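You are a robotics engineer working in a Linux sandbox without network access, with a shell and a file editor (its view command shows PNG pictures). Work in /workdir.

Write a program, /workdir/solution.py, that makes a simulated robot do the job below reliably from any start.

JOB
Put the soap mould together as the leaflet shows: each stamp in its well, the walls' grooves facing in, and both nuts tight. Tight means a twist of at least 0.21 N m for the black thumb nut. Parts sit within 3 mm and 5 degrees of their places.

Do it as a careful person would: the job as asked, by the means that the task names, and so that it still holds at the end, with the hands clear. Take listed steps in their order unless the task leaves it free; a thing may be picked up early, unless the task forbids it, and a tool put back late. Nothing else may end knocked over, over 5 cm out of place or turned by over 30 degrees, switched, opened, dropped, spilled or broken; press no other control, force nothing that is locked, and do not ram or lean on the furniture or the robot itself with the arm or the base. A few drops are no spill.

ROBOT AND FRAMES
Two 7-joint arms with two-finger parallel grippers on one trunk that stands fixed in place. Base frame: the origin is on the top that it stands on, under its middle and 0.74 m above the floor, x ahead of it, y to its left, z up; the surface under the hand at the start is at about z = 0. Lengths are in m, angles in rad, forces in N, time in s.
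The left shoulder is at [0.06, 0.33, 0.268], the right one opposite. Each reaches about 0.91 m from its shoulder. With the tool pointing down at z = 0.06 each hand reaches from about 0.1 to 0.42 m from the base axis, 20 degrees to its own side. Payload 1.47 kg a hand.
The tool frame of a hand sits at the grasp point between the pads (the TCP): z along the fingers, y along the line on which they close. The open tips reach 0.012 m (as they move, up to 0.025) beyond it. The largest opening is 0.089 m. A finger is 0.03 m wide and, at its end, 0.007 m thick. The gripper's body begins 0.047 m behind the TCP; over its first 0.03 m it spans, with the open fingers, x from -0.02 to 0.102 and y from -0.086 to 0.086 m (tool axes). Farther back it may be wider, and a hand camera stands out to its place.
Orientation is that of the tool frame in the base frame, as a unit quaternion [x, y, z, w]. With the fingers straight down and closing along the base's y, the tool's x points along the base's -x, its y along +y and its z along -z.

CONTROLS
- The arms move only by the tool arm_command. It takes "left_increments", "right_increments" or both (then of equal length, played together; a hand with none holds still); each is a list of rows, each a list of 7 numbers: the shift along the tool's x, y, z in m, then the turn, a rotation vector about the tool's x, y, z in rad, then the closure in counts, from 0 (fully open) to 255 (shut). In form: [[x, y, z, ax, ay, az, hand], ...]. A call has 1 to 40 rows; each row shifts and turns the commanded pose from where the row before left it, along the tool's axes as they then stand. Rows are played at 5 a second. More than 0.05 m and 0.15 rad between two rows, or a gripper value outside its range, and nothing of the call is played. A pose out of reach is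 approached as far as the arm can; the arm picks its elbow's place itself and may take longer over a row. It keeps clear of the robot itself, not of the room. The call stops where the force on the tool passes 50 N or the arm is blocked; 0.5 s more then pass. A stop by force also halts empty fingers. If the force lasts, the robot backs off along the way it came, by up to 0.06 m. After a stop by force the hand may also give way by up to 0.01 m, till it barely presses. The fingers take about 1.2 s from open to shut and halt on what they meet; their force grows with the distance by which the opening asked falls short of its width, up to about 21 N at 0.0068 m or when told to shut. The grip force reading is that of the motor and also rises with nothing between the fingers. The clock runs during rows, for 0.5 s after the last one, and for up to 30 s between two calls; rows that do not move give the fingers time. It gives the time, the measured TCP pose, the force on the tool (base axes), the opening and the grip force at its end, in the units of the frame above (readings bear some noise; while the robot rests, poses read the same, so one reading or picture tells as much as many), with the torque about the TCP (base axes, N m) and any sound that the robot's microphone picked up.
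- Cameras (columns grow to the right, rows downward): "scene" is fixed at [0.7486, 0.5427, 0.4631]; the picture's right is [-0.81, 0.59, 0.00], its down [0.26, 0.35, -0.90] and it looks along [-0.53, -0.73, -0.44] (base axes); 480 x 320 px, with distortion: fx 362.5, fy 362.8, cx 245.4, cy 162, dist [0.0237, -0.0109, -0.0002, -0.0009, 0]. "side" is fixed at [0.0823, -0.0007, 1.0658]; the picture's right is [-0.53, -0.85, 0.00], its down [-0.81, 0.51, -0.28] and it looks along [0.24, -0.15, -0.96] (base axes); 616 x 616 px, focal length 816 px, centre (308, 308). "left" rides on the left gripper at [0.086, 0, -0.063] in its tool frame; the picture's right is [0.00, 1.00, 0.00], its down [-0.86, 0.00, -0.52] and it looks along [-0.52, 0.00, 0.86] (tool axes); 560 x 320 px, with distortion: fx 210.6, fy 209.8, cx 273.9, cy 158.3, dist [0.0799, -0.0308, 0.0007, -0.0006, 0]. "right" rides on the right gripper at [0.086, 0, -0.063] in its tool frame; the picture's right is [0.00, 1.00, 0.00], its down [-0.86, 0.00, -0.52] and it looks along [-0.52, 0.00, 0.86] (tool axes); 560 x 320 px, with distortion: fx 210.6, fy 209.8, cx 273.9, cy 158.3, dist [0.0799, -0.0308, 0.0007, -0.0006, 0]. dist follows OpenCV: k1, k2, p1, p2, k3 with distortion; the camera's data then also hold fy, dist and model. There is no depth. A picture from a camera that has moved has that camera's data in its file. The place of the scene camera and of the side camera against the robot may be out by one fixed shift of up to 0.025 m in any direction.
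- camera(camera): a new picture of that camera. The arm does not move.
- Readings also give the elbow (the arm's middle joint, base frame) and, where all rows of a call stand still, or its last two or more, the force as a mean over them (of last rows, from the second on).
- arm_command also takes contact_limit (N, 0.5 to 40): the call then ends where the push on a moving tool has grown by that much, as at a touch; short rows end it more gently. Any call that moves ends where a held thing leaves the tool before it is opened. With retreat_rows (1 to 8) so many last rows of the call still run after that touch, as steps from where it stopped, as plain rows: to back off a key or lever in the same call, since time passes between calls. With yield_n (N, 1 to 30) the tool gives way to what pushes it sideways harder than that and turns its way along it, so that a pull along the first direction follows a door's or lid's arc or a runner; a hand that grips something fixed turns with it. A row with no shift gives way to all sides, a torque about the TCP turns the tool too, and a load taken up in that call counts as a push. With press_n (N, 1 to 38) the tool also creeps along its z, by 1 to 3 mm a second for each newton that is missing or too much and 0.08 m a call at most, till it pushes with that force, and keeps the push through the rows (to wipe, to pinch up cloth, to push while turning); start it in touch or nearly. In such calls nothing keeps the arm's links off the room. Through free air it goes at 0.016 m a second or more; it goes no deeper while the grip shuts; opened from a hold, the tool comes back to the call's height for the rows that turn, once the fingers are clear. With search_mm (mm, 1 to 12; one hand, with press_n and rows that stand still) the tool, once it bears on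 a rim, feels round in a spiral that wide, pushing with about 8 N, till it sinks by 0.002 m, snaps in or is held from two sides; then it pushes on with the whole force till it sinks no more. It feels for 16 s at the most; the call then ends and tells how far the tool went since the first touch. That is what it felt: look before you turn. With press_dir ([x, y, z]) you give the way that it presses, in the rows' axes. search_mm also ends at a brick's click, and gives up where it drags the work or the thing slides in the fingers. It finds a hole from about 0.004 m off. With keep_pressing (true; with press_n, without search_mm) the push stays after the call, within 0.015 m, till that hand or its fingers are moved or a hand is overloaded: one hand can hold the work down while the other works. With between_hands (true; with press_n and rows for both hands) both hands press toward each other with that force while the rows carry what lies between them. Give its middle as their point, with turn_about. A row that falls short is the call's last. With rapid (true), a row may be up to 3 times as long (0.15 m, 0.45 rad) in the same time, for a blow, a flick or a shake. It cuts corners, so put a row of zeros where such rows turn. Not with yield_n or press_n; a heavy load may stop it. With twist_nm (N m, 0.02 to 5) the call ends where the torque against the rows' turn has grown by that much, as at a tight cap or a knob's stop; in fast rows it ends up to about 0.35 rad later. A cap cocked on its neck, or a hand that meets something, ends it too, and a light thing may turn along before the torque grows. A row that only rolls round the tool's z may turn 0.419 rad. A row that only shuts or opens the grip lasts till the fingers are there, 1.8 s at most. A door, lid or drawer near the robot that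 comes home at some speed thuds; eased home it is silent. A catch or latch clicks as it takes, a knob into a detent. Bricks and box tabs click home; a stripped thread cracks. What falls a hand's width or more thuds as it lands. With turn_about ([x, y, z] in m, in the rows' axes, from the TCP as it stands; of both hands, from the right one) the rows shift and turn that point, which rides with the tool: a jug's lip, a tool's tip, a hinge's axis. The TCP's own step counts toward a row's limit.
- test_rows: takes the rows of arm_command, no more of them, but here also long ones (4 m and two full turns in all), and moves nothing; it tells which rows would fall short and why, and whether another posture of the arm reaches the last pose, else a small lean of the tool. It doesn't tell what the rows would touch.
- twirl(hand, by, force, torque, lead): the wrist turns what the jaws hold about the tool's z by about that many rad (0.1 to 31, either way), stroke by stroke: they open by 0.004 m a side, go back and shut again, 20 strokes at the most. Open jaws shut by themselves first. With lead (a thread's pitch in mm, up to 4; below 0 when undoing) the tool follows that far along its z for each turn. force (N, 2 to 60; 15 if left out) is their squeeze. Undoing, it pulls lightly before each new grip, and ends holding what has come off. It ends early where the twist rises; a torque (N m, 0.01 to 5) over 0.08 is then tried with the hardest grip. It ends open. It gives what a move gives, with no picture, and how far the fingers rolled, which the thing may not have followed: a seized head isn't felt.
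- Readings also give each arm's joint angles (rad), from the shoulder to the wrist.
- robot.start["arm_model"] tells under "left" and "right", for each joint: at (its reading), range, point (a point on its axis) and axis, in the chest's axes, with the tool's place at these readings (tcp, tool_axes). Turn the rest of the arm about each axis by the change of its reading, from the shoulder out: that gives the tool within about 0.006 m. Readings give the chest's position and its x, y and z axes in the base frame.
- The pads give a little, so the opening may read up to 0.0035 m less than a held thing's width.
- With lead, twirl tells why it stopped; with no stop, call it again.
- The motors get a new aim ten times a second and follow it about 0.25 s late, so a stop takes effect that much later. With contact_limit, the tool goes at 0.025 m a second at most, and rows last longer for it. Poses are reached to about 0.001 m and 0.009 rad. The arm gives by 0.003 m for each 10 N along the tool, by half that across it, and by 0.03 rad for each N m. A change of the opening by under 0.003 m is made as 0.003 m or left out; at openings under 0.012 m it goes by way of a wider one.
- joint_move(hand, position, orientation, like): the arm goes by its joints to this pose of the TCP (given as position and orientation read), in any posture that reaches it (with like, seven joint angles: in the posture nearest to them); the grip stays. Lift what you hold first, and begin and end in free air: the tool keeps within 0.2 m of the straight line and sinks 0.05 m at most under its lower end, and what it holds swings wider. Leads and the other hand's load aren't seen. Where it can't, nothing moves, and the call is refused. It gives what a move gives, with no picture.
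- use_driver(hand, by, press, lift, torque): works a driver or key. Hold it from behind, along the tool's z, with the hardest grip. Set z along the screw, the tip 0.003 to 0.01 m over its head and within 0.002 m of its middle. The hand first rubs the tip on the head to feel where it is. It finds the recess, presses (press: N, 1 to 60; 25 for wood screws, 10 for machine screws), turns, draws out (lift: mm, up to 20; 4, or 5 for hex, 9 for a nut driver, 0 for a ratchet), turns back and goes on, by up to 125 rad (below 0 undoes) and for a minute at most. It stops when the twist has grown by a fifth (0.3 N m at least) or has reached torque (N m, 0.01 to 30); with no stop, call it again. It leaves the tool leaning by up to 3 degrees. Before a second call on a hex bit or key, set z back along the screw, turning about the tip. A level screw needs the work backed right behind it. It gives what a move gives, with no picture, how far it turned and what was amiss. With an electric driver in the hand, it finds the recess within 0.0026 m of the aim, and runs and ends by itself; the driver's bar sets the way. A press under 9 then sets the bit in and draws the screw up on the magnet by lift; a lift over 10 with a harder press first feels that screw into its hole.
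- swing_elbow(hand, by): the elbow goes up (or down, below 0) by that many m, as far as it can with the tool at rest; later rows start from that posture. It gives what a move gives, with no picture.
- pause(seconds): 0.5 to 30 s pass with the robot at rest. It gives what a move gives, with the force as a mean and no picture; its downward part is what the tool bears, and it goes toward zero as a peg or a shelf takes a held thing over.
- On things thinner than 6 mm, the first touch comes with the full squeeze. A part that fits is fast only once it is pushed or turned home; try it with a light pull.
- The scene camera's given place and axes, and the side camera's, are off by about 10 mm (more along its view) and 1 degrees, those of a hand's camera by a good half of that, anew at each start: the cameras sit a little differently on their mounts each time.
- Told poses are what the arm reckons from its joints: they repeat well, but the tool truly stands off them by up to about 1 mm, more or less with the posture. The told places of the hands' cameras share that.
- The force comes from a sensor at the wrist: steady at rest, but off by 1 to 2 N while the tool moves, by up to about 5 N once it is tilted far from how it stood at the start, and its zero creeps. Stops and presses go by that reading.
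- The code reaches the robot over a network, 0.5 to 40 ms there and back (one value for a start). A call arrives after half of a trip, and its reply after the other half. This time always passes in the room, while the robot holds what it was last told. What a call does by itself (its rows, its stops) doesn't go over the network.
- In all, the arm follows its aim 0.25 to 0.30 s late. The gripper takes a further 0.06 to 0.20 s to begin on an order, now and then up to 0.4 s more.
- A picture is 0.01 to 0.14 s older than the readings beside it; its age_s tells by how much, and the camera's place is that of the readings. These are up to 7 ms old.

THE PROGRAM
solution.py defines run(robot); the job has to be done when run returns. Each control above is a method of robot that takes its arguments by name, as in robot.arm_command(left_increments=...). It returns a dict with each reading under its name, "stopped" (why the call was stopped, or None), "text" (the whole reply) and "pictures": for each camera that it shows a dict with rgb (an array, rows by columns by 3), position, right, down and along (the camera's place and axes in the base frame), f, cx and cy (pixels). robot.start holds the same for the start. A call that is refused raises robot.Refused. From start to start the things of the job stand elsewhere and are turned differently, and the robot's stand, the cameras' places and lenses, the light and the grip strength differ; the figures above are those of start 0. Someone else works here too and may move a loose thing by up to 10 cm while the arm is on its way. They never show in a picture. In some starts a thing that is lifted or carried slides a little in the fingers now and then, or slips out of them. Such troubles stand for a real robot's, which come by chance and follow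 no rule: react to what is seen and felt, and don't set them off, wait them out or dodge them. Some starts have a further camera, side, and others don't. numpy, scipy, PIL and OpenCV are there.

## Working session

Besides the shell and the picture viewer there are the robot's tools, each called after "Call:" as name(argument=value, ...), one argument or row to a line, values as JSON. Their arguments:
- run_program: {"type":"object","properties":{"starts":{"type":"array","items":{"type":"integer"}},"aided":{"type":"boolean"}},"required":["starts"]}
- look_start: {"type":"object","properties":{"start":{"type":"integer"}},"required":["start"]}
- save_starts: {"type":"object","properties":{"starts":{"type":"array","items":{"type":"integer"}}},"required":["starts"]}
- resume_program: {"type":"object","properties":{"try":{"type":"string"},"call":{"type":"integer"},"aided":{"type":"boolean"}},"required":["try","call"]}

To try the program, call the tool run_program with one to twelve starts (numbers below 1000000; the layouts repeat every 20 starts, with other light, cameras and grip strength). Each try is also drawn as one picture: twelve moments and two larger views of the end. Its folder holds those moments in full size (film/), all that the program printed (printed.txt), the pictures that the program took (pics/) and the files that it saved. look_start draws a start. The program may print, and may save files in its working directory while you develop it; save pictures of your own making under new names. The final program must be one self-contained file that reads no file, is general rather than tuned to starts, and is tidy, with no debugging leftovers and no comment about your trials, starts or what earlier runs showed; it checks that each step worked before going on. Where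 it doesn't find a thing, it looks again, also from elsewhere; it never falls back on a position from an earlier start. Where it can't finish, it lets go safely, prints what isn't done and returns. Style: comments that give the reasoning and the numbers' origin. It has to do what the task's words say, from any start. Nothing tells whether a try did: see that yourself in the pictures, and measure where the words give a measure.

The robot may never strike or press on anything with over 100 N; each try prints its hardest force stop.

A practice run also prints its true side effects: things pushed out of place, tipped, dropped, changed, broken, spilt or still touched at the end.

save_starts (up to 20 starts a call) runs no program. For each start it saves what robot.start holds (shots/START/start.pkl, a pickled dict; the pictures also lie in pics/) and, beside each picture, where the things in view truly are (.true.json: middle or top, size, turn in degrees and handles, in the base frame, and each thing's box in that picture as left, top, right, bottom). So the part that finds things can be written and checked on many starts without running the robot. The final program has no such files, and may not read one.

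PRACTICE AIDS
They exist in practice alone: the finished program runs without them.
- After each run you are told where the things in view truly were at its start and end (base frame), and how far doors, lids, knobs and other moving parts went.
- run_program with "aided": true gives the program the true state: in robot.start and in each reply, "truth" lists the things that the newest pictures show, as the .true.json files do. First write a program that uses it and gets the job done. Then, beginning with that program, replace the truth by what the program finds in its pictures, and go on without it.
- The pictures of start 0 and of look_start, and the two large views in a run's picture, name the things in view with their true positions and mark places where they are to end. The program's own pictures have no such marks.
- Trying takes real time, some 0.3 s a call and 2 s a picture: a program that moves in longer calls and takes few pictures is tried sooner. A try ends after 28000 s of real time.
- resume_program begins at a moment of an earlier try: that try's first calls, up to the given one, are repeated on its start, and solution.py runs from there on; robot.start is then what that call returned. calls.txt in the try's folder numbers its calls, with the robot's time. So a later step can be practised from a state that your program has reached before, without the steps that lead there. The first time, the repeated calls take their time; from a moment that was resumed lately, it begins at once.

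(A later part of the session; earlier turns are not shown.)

```bash
cd /workdir && sed -n 1,330p src/60_job*
```

```text
# --------------------------------------------------------------------------------------
# Keeping track of the table
# --------------------------------------------------------------------------------------

class Bench:
    """What stands where, and how the hands get about and look at it."""

    def __init__(self, robot):
        self.hands = [Hand(robot, "left"), Hand(robot, "right")]
        self.bases = {}         # the base's pose as each hand has it; the arms disagree by up to 2 mm
        self.loose = []         # things that are yet to be fitted
        self.seated = []        # things in the mould, in the base's frame
        self.overview = []      # the latest pictures of the whole table
        self.parked = set()
        # Until the leaflet is found, the hands keep off the far side of the table.
        self.leaflet = [Box.between([540, 800], [-500, 500], [0, 280])]
        self.columns = [Box(shift(*hand.shoulder[:2], 0.16) @ turn(EZ, yaw), [0.058, 0.058, 0.16])
                        for hand in self.hands for yaw in (0, np.pi / 4)]

    def tall_things(self):
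        """What is in the way even at a safe height. The work is laid out to both sides of the leaflet;
        farther out than 0.6 m from that, and than the hands' own starting room, there may be furniture."""
        middle = self.leaflet[0].pose[1, 3]
        bounds = [Box(shift(0.3, side * (max(0.555, side * middle + 0.6) + 0.5), 0.3), [0.6, 0.5, 0.6])
                  for side in (-1, 1)]
        return self.leaflet + self.columns + bounds

    def fitted(self, hand):
        return moved([box for thing in self.seated for box in thing.boxes()], self.bases[hand])

    def mould(self, hand, slab=True):
        return moved(BASE.boxes if slab else BASE.screens, self.bases[hand]) + self.fitted(hand)

    def clutter(self, but=None):
        return [box for thing in self.loose if thing is not but for box in thing.boxes()]

    def nearer_hand(self, point):
        return min(self.hands, key=lambda hand: hand.radius(point))

    def park(self, hand, obstacles=()):
        if hand not in self.parked:
            hand.travel(pointing_down([0.27, 0.44 * hand.side, 0.36], 0), self.tall_things() + list(obstacles))
            self.parked.add(hand)

    def go(self, hand, pose, like=None):
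        """Takes a hand to a pose, with the other one out of the way."""
        for other in self.hands:
            if other is not hand:
                self.park(other)
        self.parked.discard(hand)
        hand.travel(pose, self.tall_things(), like)

    def viewpoints(self, hand, point, yaw, lean, distance, aside):
        """Poses that show a point and that the hand can take, the nearest to the wished way first."""
        obstacles = self.tall_things()
        changes = itertools.product((0, -25, 25, -50, 50), (0, -10, 10, -20, 20, 30), (0, 50), (0, 40, 80), (0, 40))
        for swing, tip, farther, ahead, inwards in sorted(changes, key=lambda change: np.abs(change) @ [2, 2, 1, 1, 1]):
            pose = hand.over(shift(ahead * MM, -hand.side * inwards * MM)
                             @ looking(point, yaw + swing * DEG, lean + tip * DEG, distance + farther * MM) @ shift(y=aside))
            right, down, along = apply(inv(pose @ CAMERA_IN_TOOL), point)
            if (abs(right) < 0.6 * along and -0.45 * along < down < 0.25 * along    # lower down are the fingers
                    and clearance(moved(hand.boxes(), pose), obstacles) > 0.015 and hand.posture(pose) is not None):
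                yield pose

    def view(self, hand, point, yaw, lean, distance, aside=0.0):
        """A picture of a point, as a list of one or none."""
        if hand.closure and not hand.load:
            hand.rise()
            hand.open_to(WIDE)
        for pose in itertools.islice(self.viewpoints(hand, point, yaw, lean, distance, aside), 5):
            try:
                self.go(hand, pose)
            except Blocked as mishap:
                print(f"Looking from elsewhere: {mishap}.")
                dev("no view", mishap)  # dev
            else:
                hand.move(pose, settle=1)
                return [hand.look()]
        return []

    def inspect(self, hand, point, distance=0.22):
        """Two pictures of a place from different sides, which together tell its depth."""
        first = self.view(hand, point, hand.bearing(point) + hand.side * 28 * DEG, 10 * DEG, distance)
        yaw = yaw_of(first[0].tool) if first else hand.bearing(point)
        return first + self.view(hand, point, yaw - hand.side * 56 * DEG, 10 * DEG, distance)

    def survey(self, hands, vary=0):
        """Pictures of each hand's half of the table; 'vary' gives other viewpoints."""
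        stations = ((0.42, 0.42, 0, 31), (0.24, 0.42, 0, 10), (0.30, 0.34, 90, 15), (0.44, 0.22, 0, 31),
                    (0.24, 0.20, 0, 10), (0.30, 0.18, -90, 15), (0.36, 0.0, 0, 25))
        return [view for hand in hands for x, y, yaw, lean in stations
                for view in self.view(hand, np.array([x - 0.03 * vary, hand.side * (y - 0.04 * vary), 0]),
                                      hand.side * (yaw - 35 * vary) * DEG, lean * DEG, 0.31 - 0.03 * vary)]

    def get_bearings(self):
        """Finds the base, calibrates both cameras on it, and finds the leaflet and the parts."""
        for hand in sorted(self.hands, key=lambda hand: -abs(hand.pose[1, 3])):
            self.park(hand)
        for vary in range(3):
            self.overview = self.survey(self.hands, vary)
            base = find_base(self.overview)
            dev("rough base", base.pose, base.support)  # dev
            if base and base.support > PLAUSIBLE:
                self.bases = {}
                self.overview += [view for hand in self.hands[::-1] for view in self.calibrate(hand, base.pose)]
                if len(self.bases) == 2:
                    break
        else:
            raise Impasse("the base was not found")
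        leaflet = find_leaflet(self.overview)
        if leaflet is not None:
            self.leaflet = moved(LEAFLET.boxes, leaflet)
        dev("leaflet", leaflet)  # dev
        self.take_stock(Search(self.overview), KINDS)

    def calibrate(self, hand, base):
        """Views from all round tell the camera's offset from the base's place; two of them are off
        to the side, which shows how the camera is turned."""
        stations = ((-120, 0, 0), (-50, 20, 0.04), (10, 0, 0), (60, 20, -0.04), (100, 0, 0))
        views = [view for yaw, lean, aside in stations for view in
                 self.view(hand, np.r_[base[:2, 3], BASE_TOP], hand.side * yaw * DEG, lean * DEG, 0.23, aside)]
        hand.mount = np.eye(4)
        found = calibrate(hand, views, base) if len(views) > 2 else None
        dev("calibration", found and found.support)  # dev
        if found and found.support > SURE:
            # Both ends of the base are alike; its x shall point to the robot's right.
            self.bases[hand] = levelled(found.pose, BASE_TOP) @ turn(EZ, np.pi * (base[1, 0] > 0))
            dev("base", hand.name, self.bases[hand], found.support, "mount", hand.mount)  # dev
        return views

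    def sight_base(self, views):
        """The base's pose in pictures. If it is not where it was, it is looked for and None is given."""
        hand, known = views[0].hand, self.bases[views[0].hand]
        screens = self.fitted(hand) + [box for view in views for box in moved(hand.held(), view.tool)]
        # The base's bevel gives a second edge close by, so short searches from several starts are safer than a long one.
        fits = [fit(views, BASE, known @ shift(x * MM, y * MM), [2 * MM, 2 * MM, 0.1 * MM, 0.02 * DEG, 0.02 * DEG, 0.5 * DEG],
                    (2.5, 2, 1.5), screens) for x in (0, -2.5, 2.5) for y in (0, -2.5, 2.5)]
        found = max(fits, key=lambda found: found.support + 0.04 * (found is fits[0]))
        dev("  base", inv(known) @ found.pose, found.support, found.count, fits[0].support)  # dev
        if found.support > 0.5:
            if distance(known, found.pose, 0.15) > 1.5 * MM:
                self.shift_base(hand, found.pose)
            return levelled(found.pose, BASE_TOP)
        for vary in range(3):
            views = self.survey([hand], vary - 1) if vary else views + self.inspect(hand, known[:3, 3], 0.3)
            rough = find_base(views)
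            found = rough and fit(views, BASE, levelled(rough.pose, BASE_TOP), LEVEL)
            dev("  base anew", found and found.pose, found and found.support)  # dev
            if found and found.support > PLAUSIBLE:
                self.shift_base(hand, found.pose @ turn(EZ, np.pi * (found.pose[:3, 0] @ known[:3, 0] < 0)))
                return None
        raise Mishap("the base is not to be seen")

    def shift_base(self, hand, pose):
        change = levelled(pose, BASE_TOP) @ inv(self.bases[hand])
        self.bases = {other: change @ base for other, base in self.bases.items()}

    def take_stock(self, search, kinds):
        """Adds what is missing of these kinds to the loose things."""
        for kind in kinds:
            missing = len(kind.seats) - sum(thing.kind is kind for thing in self.loose + self.seated)
            if missing > 0:
                found = search.find(kind, missing, self.mould(search.views[0].hand) + self.leaflet + self.clutter())
                self.loose += found
                dev("found", kind.name, missing, *[x for thing in found for x in (thing.pose, thing.quality)])  # dev

    def refresh(self, views, point):
        """Checks the things around a point against new pictures, and looks for those that are gone."""
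        gone = []
        for thing in self.loose:
            if np.linalg.norm((thing.place - point)[:2]) < 0.09 + thing.kind.length / 2:
                seen = examine(views, thing.kind, thing.pose, [3 * MM] * 3 + [4 * DEG] * 3,
                               self.mould(views[0].hand) + self.clutter(thing), (4, 3, 2, 1.5))
                if seen.quality < SURE: dev("  refresh", thing.kind.name, seen.pose, seen.quality, seen.count)  # dev
                if seen.quality > PLAUSIBLE:
                    thing.pose, thing.quality = seen.pose, seen.quality
                elif seen.count > 15 or np.allclose(thing.place, point):
                    gone.append(thing)
        self.loose = [thing for thing in self.loose if thing not in gone]
        if gone:
            # Things get moved by up to 0.1 m.
            half = 0.14 + max(thing.kind.length for thing in gone) / 2
            self.take_stock(Search(views, np.repeat(point[:2], 2) + [-half, half, -half, half]),
                            [kind for kind in KINDS if any(thing.kind is kind for thing in gone)])

    def measure(self, thing, views, afresh=False):
        """Fits a thing closely. Lying level explains its edges as well as a tilt unless it is truly tilted."""
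        kind, others = thing.kind, self.mould(views[0].hand) + self.clutter(thing)
        best = examine(views, kind, thing.pose, [3 * MM] * 3 + [5 * DEG] * 3, others, (4, 3, 2, 1.5, 1.5))
        free = best  # dev
        if afresh and kind.round:
            best = max(best, Search(views).tumbled(kind, best.place, others), key=lambda seen: seen.quality)
        up = best.pose[2, :3]
        axis = np.sign(up) * (np.arange(3) == (2 if kind.round else abs(up).argmax()))
        level = best.pose @ turn(unit(np.cross(axis, up)), np.arccos(min(axis @ up, 1)))
        spread = np.r_[np.where(axis, 0.1, 3) * MM, np.where(axis, 3, 0.01) * DEG]
        flat = [examine(views, kind, shift(z=height - level[2, 3]) @ level, spread, others, (4, 3, 2, 1.5, 1.5))
                for height in FLOORS + kind.below_middle(level) if abs(height - level[2, 3]) < 9 * MM]
        best = max(flat + [best], key=lambda seen: seen.quality + 0.04 * (seen in flat))
        dev("  measure", kind.name, free.pose, free.quality, "->", best.pose, best.quality)  # dev
        thing.pose, thing.quality = best.pose, best.quality
        if kind.round:
            thing.pose = disc_pose(thing.place, thing.pose[:3, 2])

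    def locate(self, kind):
        """A loose thing of a kind, freshly seen, with the pictures of it."""
        for vary in range(4):
            if vary:
                self.overview = self.survey(self.hands, vary - 1)
                self.take_stock(Search(self.overview), KINDS)
            for _ in range(4):
                things = [thing for thing in self.loose if thing.kind is kind]
                if not things:
                    break
                point = min(things, key=lambda thing: (thing.failures, thing.place[0])).place.copy()
                views = self.inspect(self.nearer_hand(point), point)
                if views:
                    self.refresh(views, point)
                things = [thing for thing in self.loose
                          if thing.kind is kind and np.linalg.norm(thing.place - point) < 0.02]
                if views and things:
                    self.measure(things[0], views, afresh=True)
                    if things[0].quality > PLAUSIBLE:
                        return things[0], views
                self.loose = [thing for thing in self.loose if thing not in things]
        raise Impasse(f"a {kind.name} is nowhere to be seen")


# --------------------------------------------------------------------------------------
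# The job
# --------------------------------------------------------------------------------------

ATTEMPTS = 8                # for each part, counting those that only turn it or put it within reach
TWIST, PITCH = 0.3, 1.25    # N m, well over the 0.21 asked for; mm, as an M8 thread has
CIRCLES = np.array([0.9, 1.4, 1.9, 2.4, 1.4]) * MM
STROKE = 1.6                # rad; strokes this short keep the camera and the elbow to one side


class Job(Bench):
    def __init__(self, robot):
        super().__init__(robot)
        self.robot = robot
        self.barred = []        # tool poses that turned out to be blocked

    def free_seats(self, kind):
        return [seat for seat in kind.seats if not any(thing.pose is seat for thing in self.seated)]

    def source(self, thing, hand):
        floor = thing.place[2] - thing.kind.below_middle(thing.pose) + 0.7 * MM
        obstacles = self.tall_things() + self.mould(hand) + self.clutter(thing)
        return Site(thing.kind, [thing.pose], obstacles, floor, np.array([9, 6, 3.5]) * MM, self.barred)

    def target(self, kind, hand):
        # A nut is let go on the tip of its stud; a stamp may drop the last millimetre into its well.
        poses = [raised(self.bases[hand] @ seat, kind.entry * (kind is NUT)) for seat in self.free_seats(kind)]
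        return Site(kind, poses, self.tall_things() + self.mould(hand, slab=False), BASE_TOP - 0.3 * MM, [4 * MM],
                    self.barred, steepest=(52 if kind is NUT else 38) * DEG)

    def spare_sites(self, kind, hand, avoid):
        """Plain, free places on the table to put a part down, the roomiest first."""
        plan = Plan(self.overview, shift(z=4 * MM), (0.1, 0.52, -0.4, 0.4), 2 * MM)
        busy = np.float32(abs(plan.edges) > 0.3) + (plan.count < 2)
        room = cv2.distanceTransform(np.uint8(cv2.blur(busy, (5, 5)) < 0.25), cv2.DIST_L2, 3) * plan.pitch
        room[[0, -1]] = room[:, [0, -1]] = 0
        obstacles = self.tall_things() + self.mould(hand) + self.clutter(avoid)
        for _, spot in plan.peaks(np.minimum(room, 0.06 + 0.01 * room), 0 * room, 0.022, 40, 0.02):
            place = spot[:3, 3] * [1, 1, 0]
            if not 0.27 < hand.radius(place) < 0.55 or avoid and np.linalg.norm(place - avoid.place) < 0.04:
                continue
            # A disc that is let go at up to 45 degrees falls flat; at 60 it would stay on its edge.
            poses = [(turn(EZ, yaw * DEG) @ turn(EX, tilt * DEG), tilt / 8)
                     for tilt in ((0, 25, 45) if kind.round else (0, 90, 180, 270)) for yaw in range(0, 360, 45)]
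            poses = [(shift(*place + (FELT + kind.below_middle(pose)) * EZ) @ pose, cost) for pose, cost in poses]
            poses = [(pose, cost) for pose, cost in poses if clearance(moved(kind.shape.boxes, pose), obstacles) > 0.02]
            if poses:
                yield Site(kind, [pose for pose, _ in poses], obstacles, FELT + MM, [8 * MM], self.barred,
                           [cost for _, cost in poses])

    def hover(self, hold, tool):
        """Takes a hand above 'tool', which is about the hold's pose. A hold that it can't get to is barred."""
        try:
            self.go(hold.hand, hold.hand.over(tool), hold.joints)
        except Blocked:
            self.barred.append((hold.hand, hold.tool))
            raise

    def pick(self, thing, hold, views):
        """Takes a thing with a planned hold, looking again twice on the way down."""
        hand, kind, grip, tool = hold.hand, thing.kind, hold.grip, hold.tool
        own = inv(thing.pose) @ tool
        views = [view for view in views if view.hand is hand]
        hand.rise()
        hand.open_to(hold.opening)
        self.hover(hold, tool)
        if not hand.reaches(tool):
            self.barred.append((hand, tool))
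            raise Mishap(f"the {kind.name} is out of reach this way")
        way = way_out(tool)
        clear = thing.place[2] + kind.below_middle(thing.pose) - lowest(moved(finger_boxes(grip.width), tool))
        for height in (0.055, 0.012):
            if not hand.move(shift(*(clear + height) * way) @ tool, settle=2):
                self.barred.append((hand, tool))
                raise Mishap(f"the way to the {kind.name} is blocked")
            views.append(hand.look())
            before = thing.pose
            last = examine(views[-1:], kind, before, [1.5 * MM] * 3 + [1 * DEG] * 3,
                           self.mould(hand) + self.clutter(thing), (8, 5, 3, 2))
            dev("  last look", last.place - before[:3, 3], last.quality, last.count)  # dev
            if last.quality < DOUBTFUL or np.linalg.norm(last.place - before[:3, 3]) > 5 * MM:
                raise Mishap(f"the {kind.name} is no longer where it was")
            self.measure(thing, views)
            # A disc's pose says nothing about its turn, and a plate may prove to be the other way round.
            tool = shift(*thing.place - before[:3, 3]) @ tool if kind.round else thing.pose @ own
            if distance(hold.tool, tool) > 6 * MM:
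                raise Mishap(f"the {kind.name} lies otherwise than it seemed")
        hand.move(shift(*(clear + 4 * MM) * way) @ tool, pace=0.01)
        if not hand.move(tool, pace=0.004, settle=2, contact_limit=4):
            short = (hand.pose - tool)[:3, 3] @ way
            dev("  stopped short", short, hand.reply["stopped"])  # dev
            if short > 0.4 * clear:
                self.barred.append((hand, hold.tool))
                hand.move(shift(*0.03 * way) @ hand.aim)
                raise Mishap(f"the fingers did not get down beside the {kind.name}")
            hand.move(shift(*(short + MM) * way) @ tool, settle=1)
        self.close_on(hand, kind, grip, tool)
        self.loose.remove(thing)
        if not hand.move(raised(hand.aim, 0.03), pace=0.01, contact_limit=8):
            self.loose.append(thing)
```

```bash
cd /workdir && sed -n 331,620p src/60_job*
```

```text
            self.let_go(hand, hold.opening)
            raise Mishap(f"the {kind.name} is caught")
        hand.rise()

    def close_on(self, hand, kind, grip, tool):
        """Shuts the fingers on a part for which 'tool' is the grip's pose, and notes how it is held."""
        opening = hand.opening
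        hand.open_to(0)
        dev("  shut", hand.opening, hand.force, hand.torque)  # dev
        if not max(grip.width - 3.5 * MM, grip.width / 2) < hand.opening < grip.width + 2 * MM:
            hand.open_to(opening)
            hand.move(hand.aim @ shift(z=-0.03), pace=0.01)
            raise Mishap(f"the fingers did not get the {kind.name}")
        # The pads centre and square the part; along them it is where the tool truly stood.
        off = six_of(inv(tool) @ hand.pose) * [1, 0, 1, 0, 1, 0]
        hand.load = Load(kind, grip, inv(grip.tool @ step(off)))

    def seat(self, hand):
        """Puts the load into a free seat and lets go of it there; gives that seat."""
        load, kind = hand.load, hand.load.kind
        for attempt in range(4):
            hold = self.target(kind, hand).hold(hand, load.grip)
            if not hold:
                break
            local = inv(self.bases[hand]) @ hold.tool @ inv(load.grip.tool)
            views = self.inspect(hand, self.bases[hand][:3, 3], 0.26) if attempt else []
            self.hover(hold, self.bases[hand] @ local @ inv(load.pose))
            hand.move(hand.aim, settle=1)
            views.append(hand.look())
            load.follow(views[-1])
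            base = self.sight_base(views)
            if base is not None and self.insert(hand, base @ local):
                self.let_go(hand, hold.opening)
                return min(kind.seats, key=lambda seat: np.linalg.norm((seat - local)[:3, 3]))
            hand.move(raised(hand.aim, 0.02), pace=0.005)
        raise Mishap(f"the {kind.name} did not go into its seat")

    def insert(self, hand, pose):
        """Feels the load down to a pose; tells whether it may be let go there.

        The guides leave 0.6 mm a side, less than the arm's steps, so where the part catches it is
        rubbed round in small circles. From about 3 N at its end, a plate swings in the fingers.
        """
        load, kind = hand.load, hand.load.kind
        entry = 0 if kind is NUT else kind.entry
        hand.move(raised(pose, entry + 0.01) @ inv(load.pose), pace=0.02, settle=2)
        free = hand.force
        if load.follow(hand.look()):
            hand.move(raised(pose, entry + 0.01) @ inv(load.pose), settle=2)
        tool, level, blocked, rounds = pose @ inv(load.pose), np.inf, False, 0
        for _ in range(12):
            if not blocked:
                hand.move(raised(tool, -6 * MM), MM, contact_limit=1.5 if level == np.inf else 2)
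                dev("  feed", hand.pose[:3, 3] - tool[:3, 3], hand.force - free, hand.torque, bool(hand.reply["stopped"]))  # dev
                height = (hand.pose - tool)[2, 3]
                # Only a stamp can catch in the last 8 mm; other parts that stop there have sunk in the fingers.
                if height < (2.5 if kind in STAMPS else 8) * MM:
                    return True
                rounds, level = rounds * (height > level - 3 * MM), height
            if rounds == len(CIRCLES) or (rounds % 2 or level < entry - 5 * MM) and not kind.round and load.follow(hand.look()):
                break
            # Eight rows make a circle. The later rounds also turn the part to and fro by about the arm's step.
            middle, radius = raised(tool, level - 1.8 * MM), CIRCLES[rounds]
            hand.play([shift(radius * np.cos(k * np.pi / 4), radius * np.sin(k * np.pi / 4), max(0, 0.8 - k / 10) * MM)
                       @ turned_about(middle, pose[:3, 3], bool(rounds) * 0.4 * DEG * np.sin(k * np.pi / 8))
                       for k in range(1, 17)] + [middle] * 3)
            rounds += 1
            dev("  rubbed", radius, hand.pose[:3, 3] - tool[:3, 3], hand.force - free, hand.torque)  # dev
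            # A side force that is more than friction comes from the guides and points to their middle.
            aside = (hand.force - free) * [1, 1, 0]
            if np.linalg.norm(aside) > 2:
                pose, tool, middle = (shift(*unit(aside) * min(np.linalg.norm(aside) / 4, 1.5) * MM) @ some
                                      for some in (pose, tool, middle))
                hand.move(middle, settle=2)
                dev("  aside", hand.pose[:3, 3] - tool[:3, 3], hand.force - free, hand.torque)  # dev
            blocked = (hand.force - free)[2] > 1.5
        # Whether a stamp is on the rim or has sunk in the fingers and is home shows once it is let go.
        return kind in STAMPS and level < entry + 4 * MM

    def let_go(self, hand, opening):
        hand.open_to(opening)
        hand.move(shift(*0.03 * way_out(hand.aim)) @ hand.aim, pace=0.01)

    def put_down(self, hold):
        """Sets the load down by touch, on the table or on felt."""
        hand, load = hold.hand, hold.hand.load
        tool = hold.tool @ inv(hold.grip.tool) @ inv(load.pose)
        self.hover(hold, tool)
        hand.move(raised(tool, 0.012), pace=0.005, settle=2, contact_limit=2.5)
        hand.move(raised(tool, -FELT - 8 * MM), pace=1.5 * MM, contact_limit=2.5)
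        self.loose.append(Thing(load.kind, hand.pose @ load.pose))
        self.let_go(hand, hold.opening)

    def unload(self, hand):
        """Frees a hand of a part that it could not fit."""
        for site in self.spare_sites(hand.load.kind, hand, None):
            hold = site.hold(hand, hand.load.grip)
            if hold:
                return self.put_down(hold)
        raise Impasse(f"there is no place to put the {hand.load.kind.name} down")

    def hand_over(self, take, leave, tool, pose):
        """Passes the load to the other hand, whose 'tool' pose on the part is given."""
        giver, taker, kind = take.hand, leave.hand, take.hand.load.kind
        self.go(giver, pose @ inv(giver.load.pose))
        taker.open_to(leave.grip.width + 0.02)
        self.parked.discard(taker)
        part = giver.pose @ giver.load.pose
        taker.travel(part @ tool @ shift(z=-0.07), self.tall_things() + moved(giver.boxes(), giver.pose))
        views = []
        for back in (0.07, 0.035):
            taker.move(part @ tool @ shift(z=-back), settle=2)
            views.append(taker.look())
            seen = fit(views, kind.shape, part, [3 * MM] * 3 + [2 * DEG] * 3, (10, 7, 5, 3, 2, 1.5),
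                       moved(gripper_boxes(giver.opening), giver.pose))
            dev("  offered", inv(giver.pose @ giver.load.pose) @ seen.pose, seen.support, seen.count)  # dev
            if seen.support > DOUBTFUL:
                part = seen.pose
        if not taker.move(part @ tool, pace=0.004, settle=2, contact_limit=4):
            dev("  taker stopped", taker.reply["text"])  # dev
            taker.move(taker.aim @ shift(z=-0.07))
            raise Mishap(f"the hands could not pass the {kind.name}")
        self.close_on(taker, kind, leave.grip, part @ tool)
        giver.open_to(take.opening)
        giver.move(giver.aim @ shift(z=-0.07), pace=0.015)
        self.park(giver, moved(taker.boxes(), taker.pose))

    def stroke_starts(self, seat, left, opening):
        """The holds from which a hand can twirl a nut that is 'left' above its seat."""
        for hand, yaw in itertools.product(self.hands, np.arange(0, 360, 15) * DEG):
            # The tips go 11 mm down the nut's side, and so stay 6 mm above the bar.
            place = (self.bases[hand] @ seat)[:3, 3] + (left + NUT.height / 2 - 11 * MM + tip_reach(NUT.width)) * EZ
            tools = [pointing_down(place, yaw - part * STROKE) for part in (0, 0.5, 1)]
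            room = min(clearance(moved(gripper_boxes(opening), tool), self.tall_things()) for tool in tools)
            postures = [hand.posture(tool) for tool in tools if room > 0.005 and not is_barred(self.barred, hand, tools[0])]
            if postures and all(joints is not None for joints in postures) and postures[0][6] < postures[2][6]:
                swivel = max(abs(joints[2]) for joints in postures)
                cost = abs(postures[1][6]) + 0.05 / room + 6 * swivel + (hand in self.parked)
                yield Hold(hand, None, tools[0], opening, cost, postures[0])

    def tighten(self, seat, left):
        """Runs a nut down the thread that is left; gives the hand that did it and whether the twist was reached."""
        opening = NUT.width + 0.014
        hold = min(self.stroke_starts(seat, left, opening), key=lambda hold: hold.cost, default=None)
        if not hold:
            raise Impasse("no hand can turn a nut on its stud")
        hand, start = hold.hand, hold.tool
        hand.rise()
        hand.open_to(opening)
        self.hover(hold, start)
        if not hand.move(start, pace=0.005, settle=1, contact_limit=4):
            return hand, False
        # 8 mm of thread take 40 rad; half as much again allows for a late bite.
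        rolled, tight = 0.0, False
        for _ in range(int(60 / STROKE)):
            hand.move(raised(start, -min(left, rolled * PITCH * MM / (2 * np.pi))))
            reply = hand.twirl(by=STROKE, lead=PITCH, torque=TWIST)
            rolled += reply.get("fingers rolled", 0)
            if reply["stopped"]:
                tight = "torque asked for" in reply["stopped"]
                break
        dev("  twirl", rolled, hand.pose[:3, 3] - start[:3, 3], hand.force, hand.joints, reply["stopped"])  # dev
        self.let_go(hand, opening)
        return hand, tight

    def sits(self, thing, hand, seat, above=0.0):
        """Whether a thing was seen in a seat, or up to so far above it, within the 3 mm and 5 degrees allowed."""
        offs = [inv(self.bases[hand] @ seat) @ thing.pose @ alike for alike in thing.kind.alike]
        return thing.quality > DOUBTFUL and any(
            np.linalg.norm(off[:3, 3] - np.clip(off[2, 3], 0, above) * EZ) < 2.8 * MM
            and min(off[2, 2], 1 if thing.kind.round else off[0, 0]) > np.cos(4.5 * DEG) for off in offs)

    def check(self, hand, kind, seat):
        """Looks from three sides at a part that was let go in a seat; gives it as it is seen."""
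        pose = self.bases[hand] @ seat
        hand.move(raised(hand.aim, 0.04), settle=2)
        views = [hand.look()] + self.inspect(hand, pose[:3, 3], 0.19)
        seen = examine(views, kind, pose, [3 * MM] * 3 + [4 * DEG] * 3, self.mould(hand, slab=False), (4, 3, 2, 1.5))
        dev("  check", kind.name, inv(pose) @ seen.pose, seen.quality, seen.count)  # dev
        return seen

    def fetch(self, thing, views):
        """Takes a thing; gives the hand that holds it fit for its seat, or None if it was only moved."""
        kind = thing.kind
        near = views[0].hand
        hands = sorted(self.hands, key=lambda hand: hand is not near)
        grips, source, target = grips_of(kind), self.source(thing, near), self.target(kind, near)
        way = direct_way(hands[:1], grips, source, target) or direct_way(hands[1:], grips, source, target)
        if way:
            take, leave = way
            dev("direct", kind.name, take.hand.name, take.grip.tool, take.opening, take.cost, take.joints, leave.cost)  # dev
            self.pick(thing, take, views)
            return take.hand
        if kind is NUT or thing.pose[2, 2] > 0.7 or (kind.round and thing.tilt > 45 * DEG):
            for site in self.spare_sites(kind, near, thing):
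                way = direct_way(hands[:1], grips, source, site)
                if way:
                    dev("spare", kind.name, way[0].grip.tool, way[0].tool, way[1].tool)  # dev
                    self.pick(thing, way[0], views)
                    self.put_down(way[1])
                    return None
        way = handover_way(hands, grips, source, target)
        if not way:
            raise Mishap(f"there is no way to take the {kind.name} where it lies")
        take, leave, tool, pose = way
        dev("handover", kind.name, take.hand.name, take.grip.tool, tool, pose)  # dev
        self.pick(thing, take, views)
        self.hand_over(take, leave, tool, pose)
        return leave.hand

    def fit_part(self, kind):
        """One attempt at bringing a part of a kind into the mould."""
        for hand in self.hands:
            if hand.load:
                self.unload(hand)
        thing, views = self.locate(kind)
        thing.failures += 1
        hand, left = views[0].hand, NUT.entry * (kind is NUT)
        # An earlier attempt may have left it in place after all, or part of the way down its thread.
        seat = next((seat for seat in self.free_seats(kind) if self.sits(thing, hand, seat, left)), None)
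        if seat is None:
            hand = self.fetch(thing, views)
            if not hand:
                return
            seat = self.seat(hand)
            # It counts as loose until it has been seen to sit right.
            thing.pose = raised(self.bases[hand] @ seat, left)
            self.loose.append(thing)
        else:
            left = np.clip(thing.place[2] - BASE_TOP - seat[2, 3], 0, left)
        hand, tight = self.tighten(seat, left) if kind is NUT else (hand, True)
        seen = self.check(hand, kind, seat)
        thing.pose = seen.pose
        if not (tight and self.sits(seen, hand, seat)):
            raise Mishap(f"the {kind.name} does not sit right" if tight else "the nut is not tight")
        self.loose.remove(thing)
        self.seated.append(Thing(kind, seat))

    def assemble(self):
        self.get_bearings()
        for kind in KINDS:
            for _ in range(ATTEMPTS * len(kind.seats)):
                try:
                    if self.free_seats(kind):
                        self.fit_part(kind)
                except (Mishap, self.robot.Refused) as mishap:
                    print(f"Trying again: {mishap}.")
                    dev("MISHAP", mishap, getattr(mishap, "pose", ""))  # dev
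                    if isinstance(mishap, Slip):
                        self.loose.append(Thing(kind, shift(*mishap.pose[:2, 3], 0.02), quality=0))
            if self.free_seats(kind):
                raise Impasse(f"a {kind.name} could not be fitted")

    def withdraw(self):
        for hand in sorted(self.hands, key=lambda hand: not hand.load):
            try:
                if hand.load:
                    self.unload(hand)
                self.park(hand)
            except (Mishap, Impasse, self.robot.Refused) as trouble:
                print(f"The {hand.name} hand stays where it is: {trouble}.")


def run(robot):
    robot = recorder(robot)  # dev
    job = Job(robot)
    try:
        job.assemble()
    except (Mishap, Impasse, robot.Refused) as trouble:
        missing = [f"{len(job.free_seats(kind))} x {kind.name}" for kind in KINDS if job.free_seats(kind)]
        print(f"Giving up: {trouble}. Not fitted: {', '.join(missing)}.")
    else:
        print("The mould is together and both nuts are tight.")
    job.withdraw()
```

```bash
cd /workdir && for f in ed.py rl.py sh.py ds.py t13.py off.py dev.py build.sh st.py; do echo "## $f"; cat $f; done; ls runs; nproc; free -g
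```

```text
## ed.py
def sub(path, old, new):
    path='/workdir/src/'+path; s=open(path).read()
    assert s.count(old)==1, (path, old[:60], s.count(old))
    open(path,'w').write(s.replace(old,new))
def between(path, a, b, new):
    path='/workdir/src/'+path; s=open(path).read(); assert s.count(a)==1,(a,s.count(a)); i=s.index(a); j=s.index(b,i) if b else len(s)
    open(path,'w').write(s[:i]+new+s[j:])
## rl.py
# views of a run with its mounts
from off import *
from truth import truth
import re,glob
def load(run):
    log,H,V=views_of(run); B={}
    def P(g):
        x=np.array(g,float); M=shift(*x[:3]*MM); M[:3,:3]=Rotation.from_euler('xyz',x[3:],degrees=True).as_matrix(); return M
    pat=r'<(\S+) (\S+) (\S+)\|r(\S+) p(\S+) y(\S+)>'
    for l in open(glob.glob(f'runs/{run}*')[0]+'/dev.txt'):
        m=re.match(r'\d+ base (\w+) '+pat+r' .* mount '+pat,l)
        if m: B[m.group(1)]=P(m.groups()[1:7]); H[m.group(1)].mount=P(m.groups()[7:])
    W={}
    for n in V:
        for v in V[n]: v.mask_fingers(); W[v.call]=v
    return log,H,W,B
## sh.py
# python sh.py RUN call call ... : montage of the pictures taken at (or just before) these calls
import sys,glob,os
from off import *
def pics(run,calls):
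    log=dev.read(run,max(calls)); out=[]
    for c in calls:
        while log[c][0]!='camera': c-=1
        im=np.ascontiguousarray(log[c][2]['pictures'][log[c][1]['camera']]['rgb']).copy(); cv2.putText(im,f'{run[-3:]} {c} {log[c][1]["camera"]}',(4,14),0,0.5,(255,0,0),1); out.append(im)
    return out
if __name__=='__main__':
    ims=[]; run=None; calls=[]
    for a in sys.argv[1:]+['_end']:
        if '_' in a:
            if calls: ims+=pics(run,calls)
            run,calls=a,[]
        else: calls.append(int(a))
    save(ims,3 if len(ims)>4 else 2)
## ds.py
from off import *
import pickle,os
from truth import truth
def load(s):
    log,H,V=views_of(f'runs/015_start{s}')
    M,B=pickle.load(open(f'runs/015_start{s}/mount.pkl','rb'))
    for n in H: H[n].mount=M[n]
    views=V['left']+V['right']
    for v in views: v.mask_fingers()
    return views,levelled(B,BASE_TOP),truth(s%20)
## t13.py
# peak memory / cpu of the first search on a recorded survey
import resource,time,sys
import main,dev
from main import *
import ds,dev
print('imports MB',resource.getrusage(0).ru_maxrss/1024)
views,B,T=ds.load(int(sys.argv[1]))
print('loaded MB',resource.getrusage(0).ru_maxrss/1024,len(views),time.process_time())
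b=find_base(views[:14]); print('base',resource.getrusage(0).ru_maxrss/1024,time.process_time())
L=find_leaflet(views); print('leaflet',resource.getrusage(0).ru_maxrss/1024,time.process_time())
S=Search(views); others=moved(BASE.boxes,B if not isinstance(B,dict) else list(B.values())[0])
for k in KINDS:
    f=S.find(k,len(k.seats),others); others=others+[b for t in f for b in t.boxes()]
    print(k.name,[(dev.fmt(t.pose),round(t.quality,2)) for t in f],round(resource.getrusage(0).ru_maxrss/1024),round(time.process_time()))
## off.py
# offline helpers
from main import *
import dev, time
np.set_printoptions(suppress=True,precision=2,linewidth=170)
class FH:
    def __init__(s,name): s.name=name; s.mount=np.eye(4); s.opening=0.089
def views_of(run):
    log=dev.read(run); H={n:FH(n) for n in ('left','right')}; V={'left':[],'right':[]}
    for i,(name,kw,r) in enumerate(log):
        for n in H:
            if n+'_opening' in r: H[n].opening=r[n+'_opening']; H[n].pose=shift(*r[n+'_position'])
        if name=='camera' and kw['camera'] in H:
            n=kw['camera']; v=View(r['pictures'][n],H[n]); v.raw=r['pictures'][n]['rgb']; v.call=i; V[n].append(v)
    return log,H,V
def draw(v,items,sc=2,gamma=1.0,mask=False):
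    im=cv2.resize((255*(v.raw/255.)**gamma).astype(np.uint8),None,fx=sc,fy=sc,interpolation=cv2.INTER_CUBIC)
    for it in items:
        shape,pose=it[:2]
        pts=shape.visible_edges(apply(inv(pose),v.pose[:3,3]))[0]
        if not len(pts): continue
        for u in v.project(apply(pose,pts)):
            if abs(u).max()<2000: cv2.circle(im,tuple(((u+0.5)*sc-0.5).round().astype(int)),1 if sc>2 else 0,it[2] if len(it)>2 else (0,255,0),-1)
    if mask:
        m=cv2.resize(v.fingers,None,fx=sc,fy=sc,interpolation=cv2.INTER_NEAREST)
        cv2.drawContours(im,cv2.findContours(m,cv2.RETR_LIST,cv2.CHAIN_APPROX_NONE)[0],-1,(255,0,255),1)
    return im
def save(ims,cols,name='v/a.png'):
    H=max(i.shape[0] for i in ims);W=max(i.shape[1] for i in ims)
    ims=[cv2.copyMakeBorder(np.ascontiguousarray(i if i.ndim==3 else np.dstack([i]*3)).clip(0,255).astype(np.uint8),0,H-i.shape[0],0,W-i.shape[1],cv2.BORDER_CONSTANT) for i in ims]
    while len(ims)%cols: ims.append(np.zeros_like(ims[0]))
    cv2.imwrite(name,np.vstack([np.hstack(ims[i:i+cols]) for i in range(0,len(ims),cols)])[:,:,::-1])
def ps(p): 
    s=six_of(p); return np.r_[s[:3]*1000,s[3:]/DEG]
## dev.py
import pickle, time, os, glob, numpy as np
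LIMIT=1700; SECONDS=8400
class End(BaseException): pass
class Recorder:
    """Wraps the robot; logs every call. With a replay list, the first calls are answered from an earlier log."""
    def __init__(s,robot,replay=None,write=True):
        s.r=robot; s.replay=replay or []; s.Refused=robot.Refused; s.n=0; s.t0=time.time()
        s.start=s.replay[0][2] if s.replay else robot.start
        s.f=open('log.pkl' if write else os.devnull,'wb'); pickle.dump(('start',{},s.start),s.f)
    def __getattr__(s,name):
        def call(**kw):
            s.n+=1
            if s.n>LIMIT or time.time()-s.t0>SECONDS: dev('GUARD'); raise SystemExit('guard')
            if s.n<len(s.replay):
                nm,k,r=s.replay[s.n]
                if nm!=name or set(k)!=set(kw): dev('REPLAY MISMATCH',nm,list(k),name,list(kw)); raise End()
                pickle.dump((nm,k,r),s.f)
                if 'refused' in r: raise s.Refused(r['refused'])
                return r
            try: r=getattr(s.r,name)(**kw)
            except s.Refused as e:
                pickle.dump((name,kw,{'refused':str(e)}),s.f); s.f.flush(); raise
            pickle.dump((name,kw,r),s.f); s.f.flush()
            if r.get('sound'): dev('SOUND',r['sound'])
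            return r
        return call
class NoRobot:
    class Refused(Exception): pass
    def __getattr__(s,name): raise End()
def read(path,most=10**9):
    if not os.path.isdir(path): path=glob.glob(f'/workdir/runs/{path}*')[0]
    out=[]
    with open(path+'/log.pkl','rb') as f:
        while len(out)<=most:
            try: out.append(pickle.load(f))
            except Exception: break
    return out
_rec=None; _f=None; quiet=False
def recorder(robot):
    global _rec,_f
    if isinstance(robot,Recorder): _rec=robot; return robot
    replay=None
    if robot.start['t']>1:
        run,n=open('/workdir/replay.txt').read().split(); replay=read(run,int(n))
    _rec=Recorder(robot,replay); _f=open('dev.txt','w'); return _rec
def offline(run,most=10**9): return recorder(Recorder(NoRobot(),read(run,most),write=False))
def fmt(a):
    if isinstance(a,np.ndarray) and a.shape==(4,4):
        R=a[:3,:3]; yaw=np.degrees(np.arctan2(R[1,0],R[0,0])); pitch=-np.degrees(np.arcsin(np.clip(R[2,0],-1,1))); roll=np.degrees(np.arctan2(R[2,1],R[2,2]))
        return '<%.1f %.1f %.1f|r%.1f p%.1f y%.1f>'%(*a[:3,3]*1000,roll,pitch,yaw)
    if isinstance(a,np.ndarray):
        if 0<abs(a).max()<0.045 and len(a)==3: return '['+' '.join('%.1f'%(x*1000) for x in a)+']m'
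        return '['+' '.join('%.2f'%x for x in a)+']'
    if isinstance(a,(float,np.floating)): return '%.4f'%a if abs(a)<0.1 else '%.2f'%a
    return str(a)
def dev(*a):
    line=' '.join(fmt(x) for x in a)
    if _f: _f.write(f'{_rec.n} {line}\n'); _f.flush()
    elif not quiet: print(_rec.n if _rec else '',line)
## build.sh
cd /workdir; cat src/*.py > main.py; grep -v '# dev$' main.py > final.py
## st.py
# insertion statistics of a batch: python st.py 020
import re,glob,sys,collections
rows=collections.defaultdict(list)
for d in sorted(glob.glob(f'runs/{sys.argv[1]}_*')):
    seq=[]
    for l in open(d+'/dev.txt'):
        m=re.match(r'\d+   (feed|rubbed \S+) \[(\S+) (\S+) (\S+)\]',l)
        if m: seq.append(m.group(4) if m.group(1)=='feed' else '~')
        if ' SLID' in l: seq.append('S'+re.search(r'<\S+ \S+ (\S+)\|r\S+ p(\S+)',l).expand(r'(\1,\2)'))
        if 'MISHAP' in l and seq: seq=[]
        m=re.match(r'(\d+)   check ([a-z ]+) <(\S+) (\S+) (\S+)\|r(\S+) p(\S+) y(\S+)> (\S+)',l)
        if m:
            k=m.group(2).split()[-1] if 'stamp' in m.group(2) else m.group(2)
            rows[k].append((d[-3:],m.group(1),''.join(x if x=='~' else ' '+x for x in seq),[float(x) for x in m.groups()[2:]])); seq=[]
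import numpy as np
for k,r in rows.items():
    a=np.array([x[3] for x in r]); a[:,3:6]=(a[:,3:6]+90)%180-90
    print(k,len(r),'max |off|',abs(a[:,:6]).max(0),'q min %.2f'%a[:,6].min())
    print('    ',' |'.join(f'{x[0]}:{x[2]}' for x in r if k!='stamp' or '~' in x[2] or 'S' in x[2]))
    for x,b in zip(r,a):
        if np.linalg.norm(b[:3])>2 or np.hypot(*b[3:5])>3.5 or b[6]<0.45: print('     !',x[0],x[1],x[3])
002_start7
003_start0
004_start0
005_start0
006_start0
007_start0
007_start7
008_start0
009_start0
010_start0
011_start0
012_start0
013_start0
014_start0
015_start22
015_start23
015_start27
015_start28
015_start30
015_start34
015_start36
015_start38
016_start0
017_start0
018_start0
019_start0
019_start21
019_start27
020_start102
020_start103
020_start104
020_start105
020_start106
020_start107
020_start108
020_start110
020_start111
020_start114
020_start116
020_start118
2
               total        used        free      shared  buff/cache   available
Mem:               3           0           3           0           0           3
Swap:              0           0           0
```

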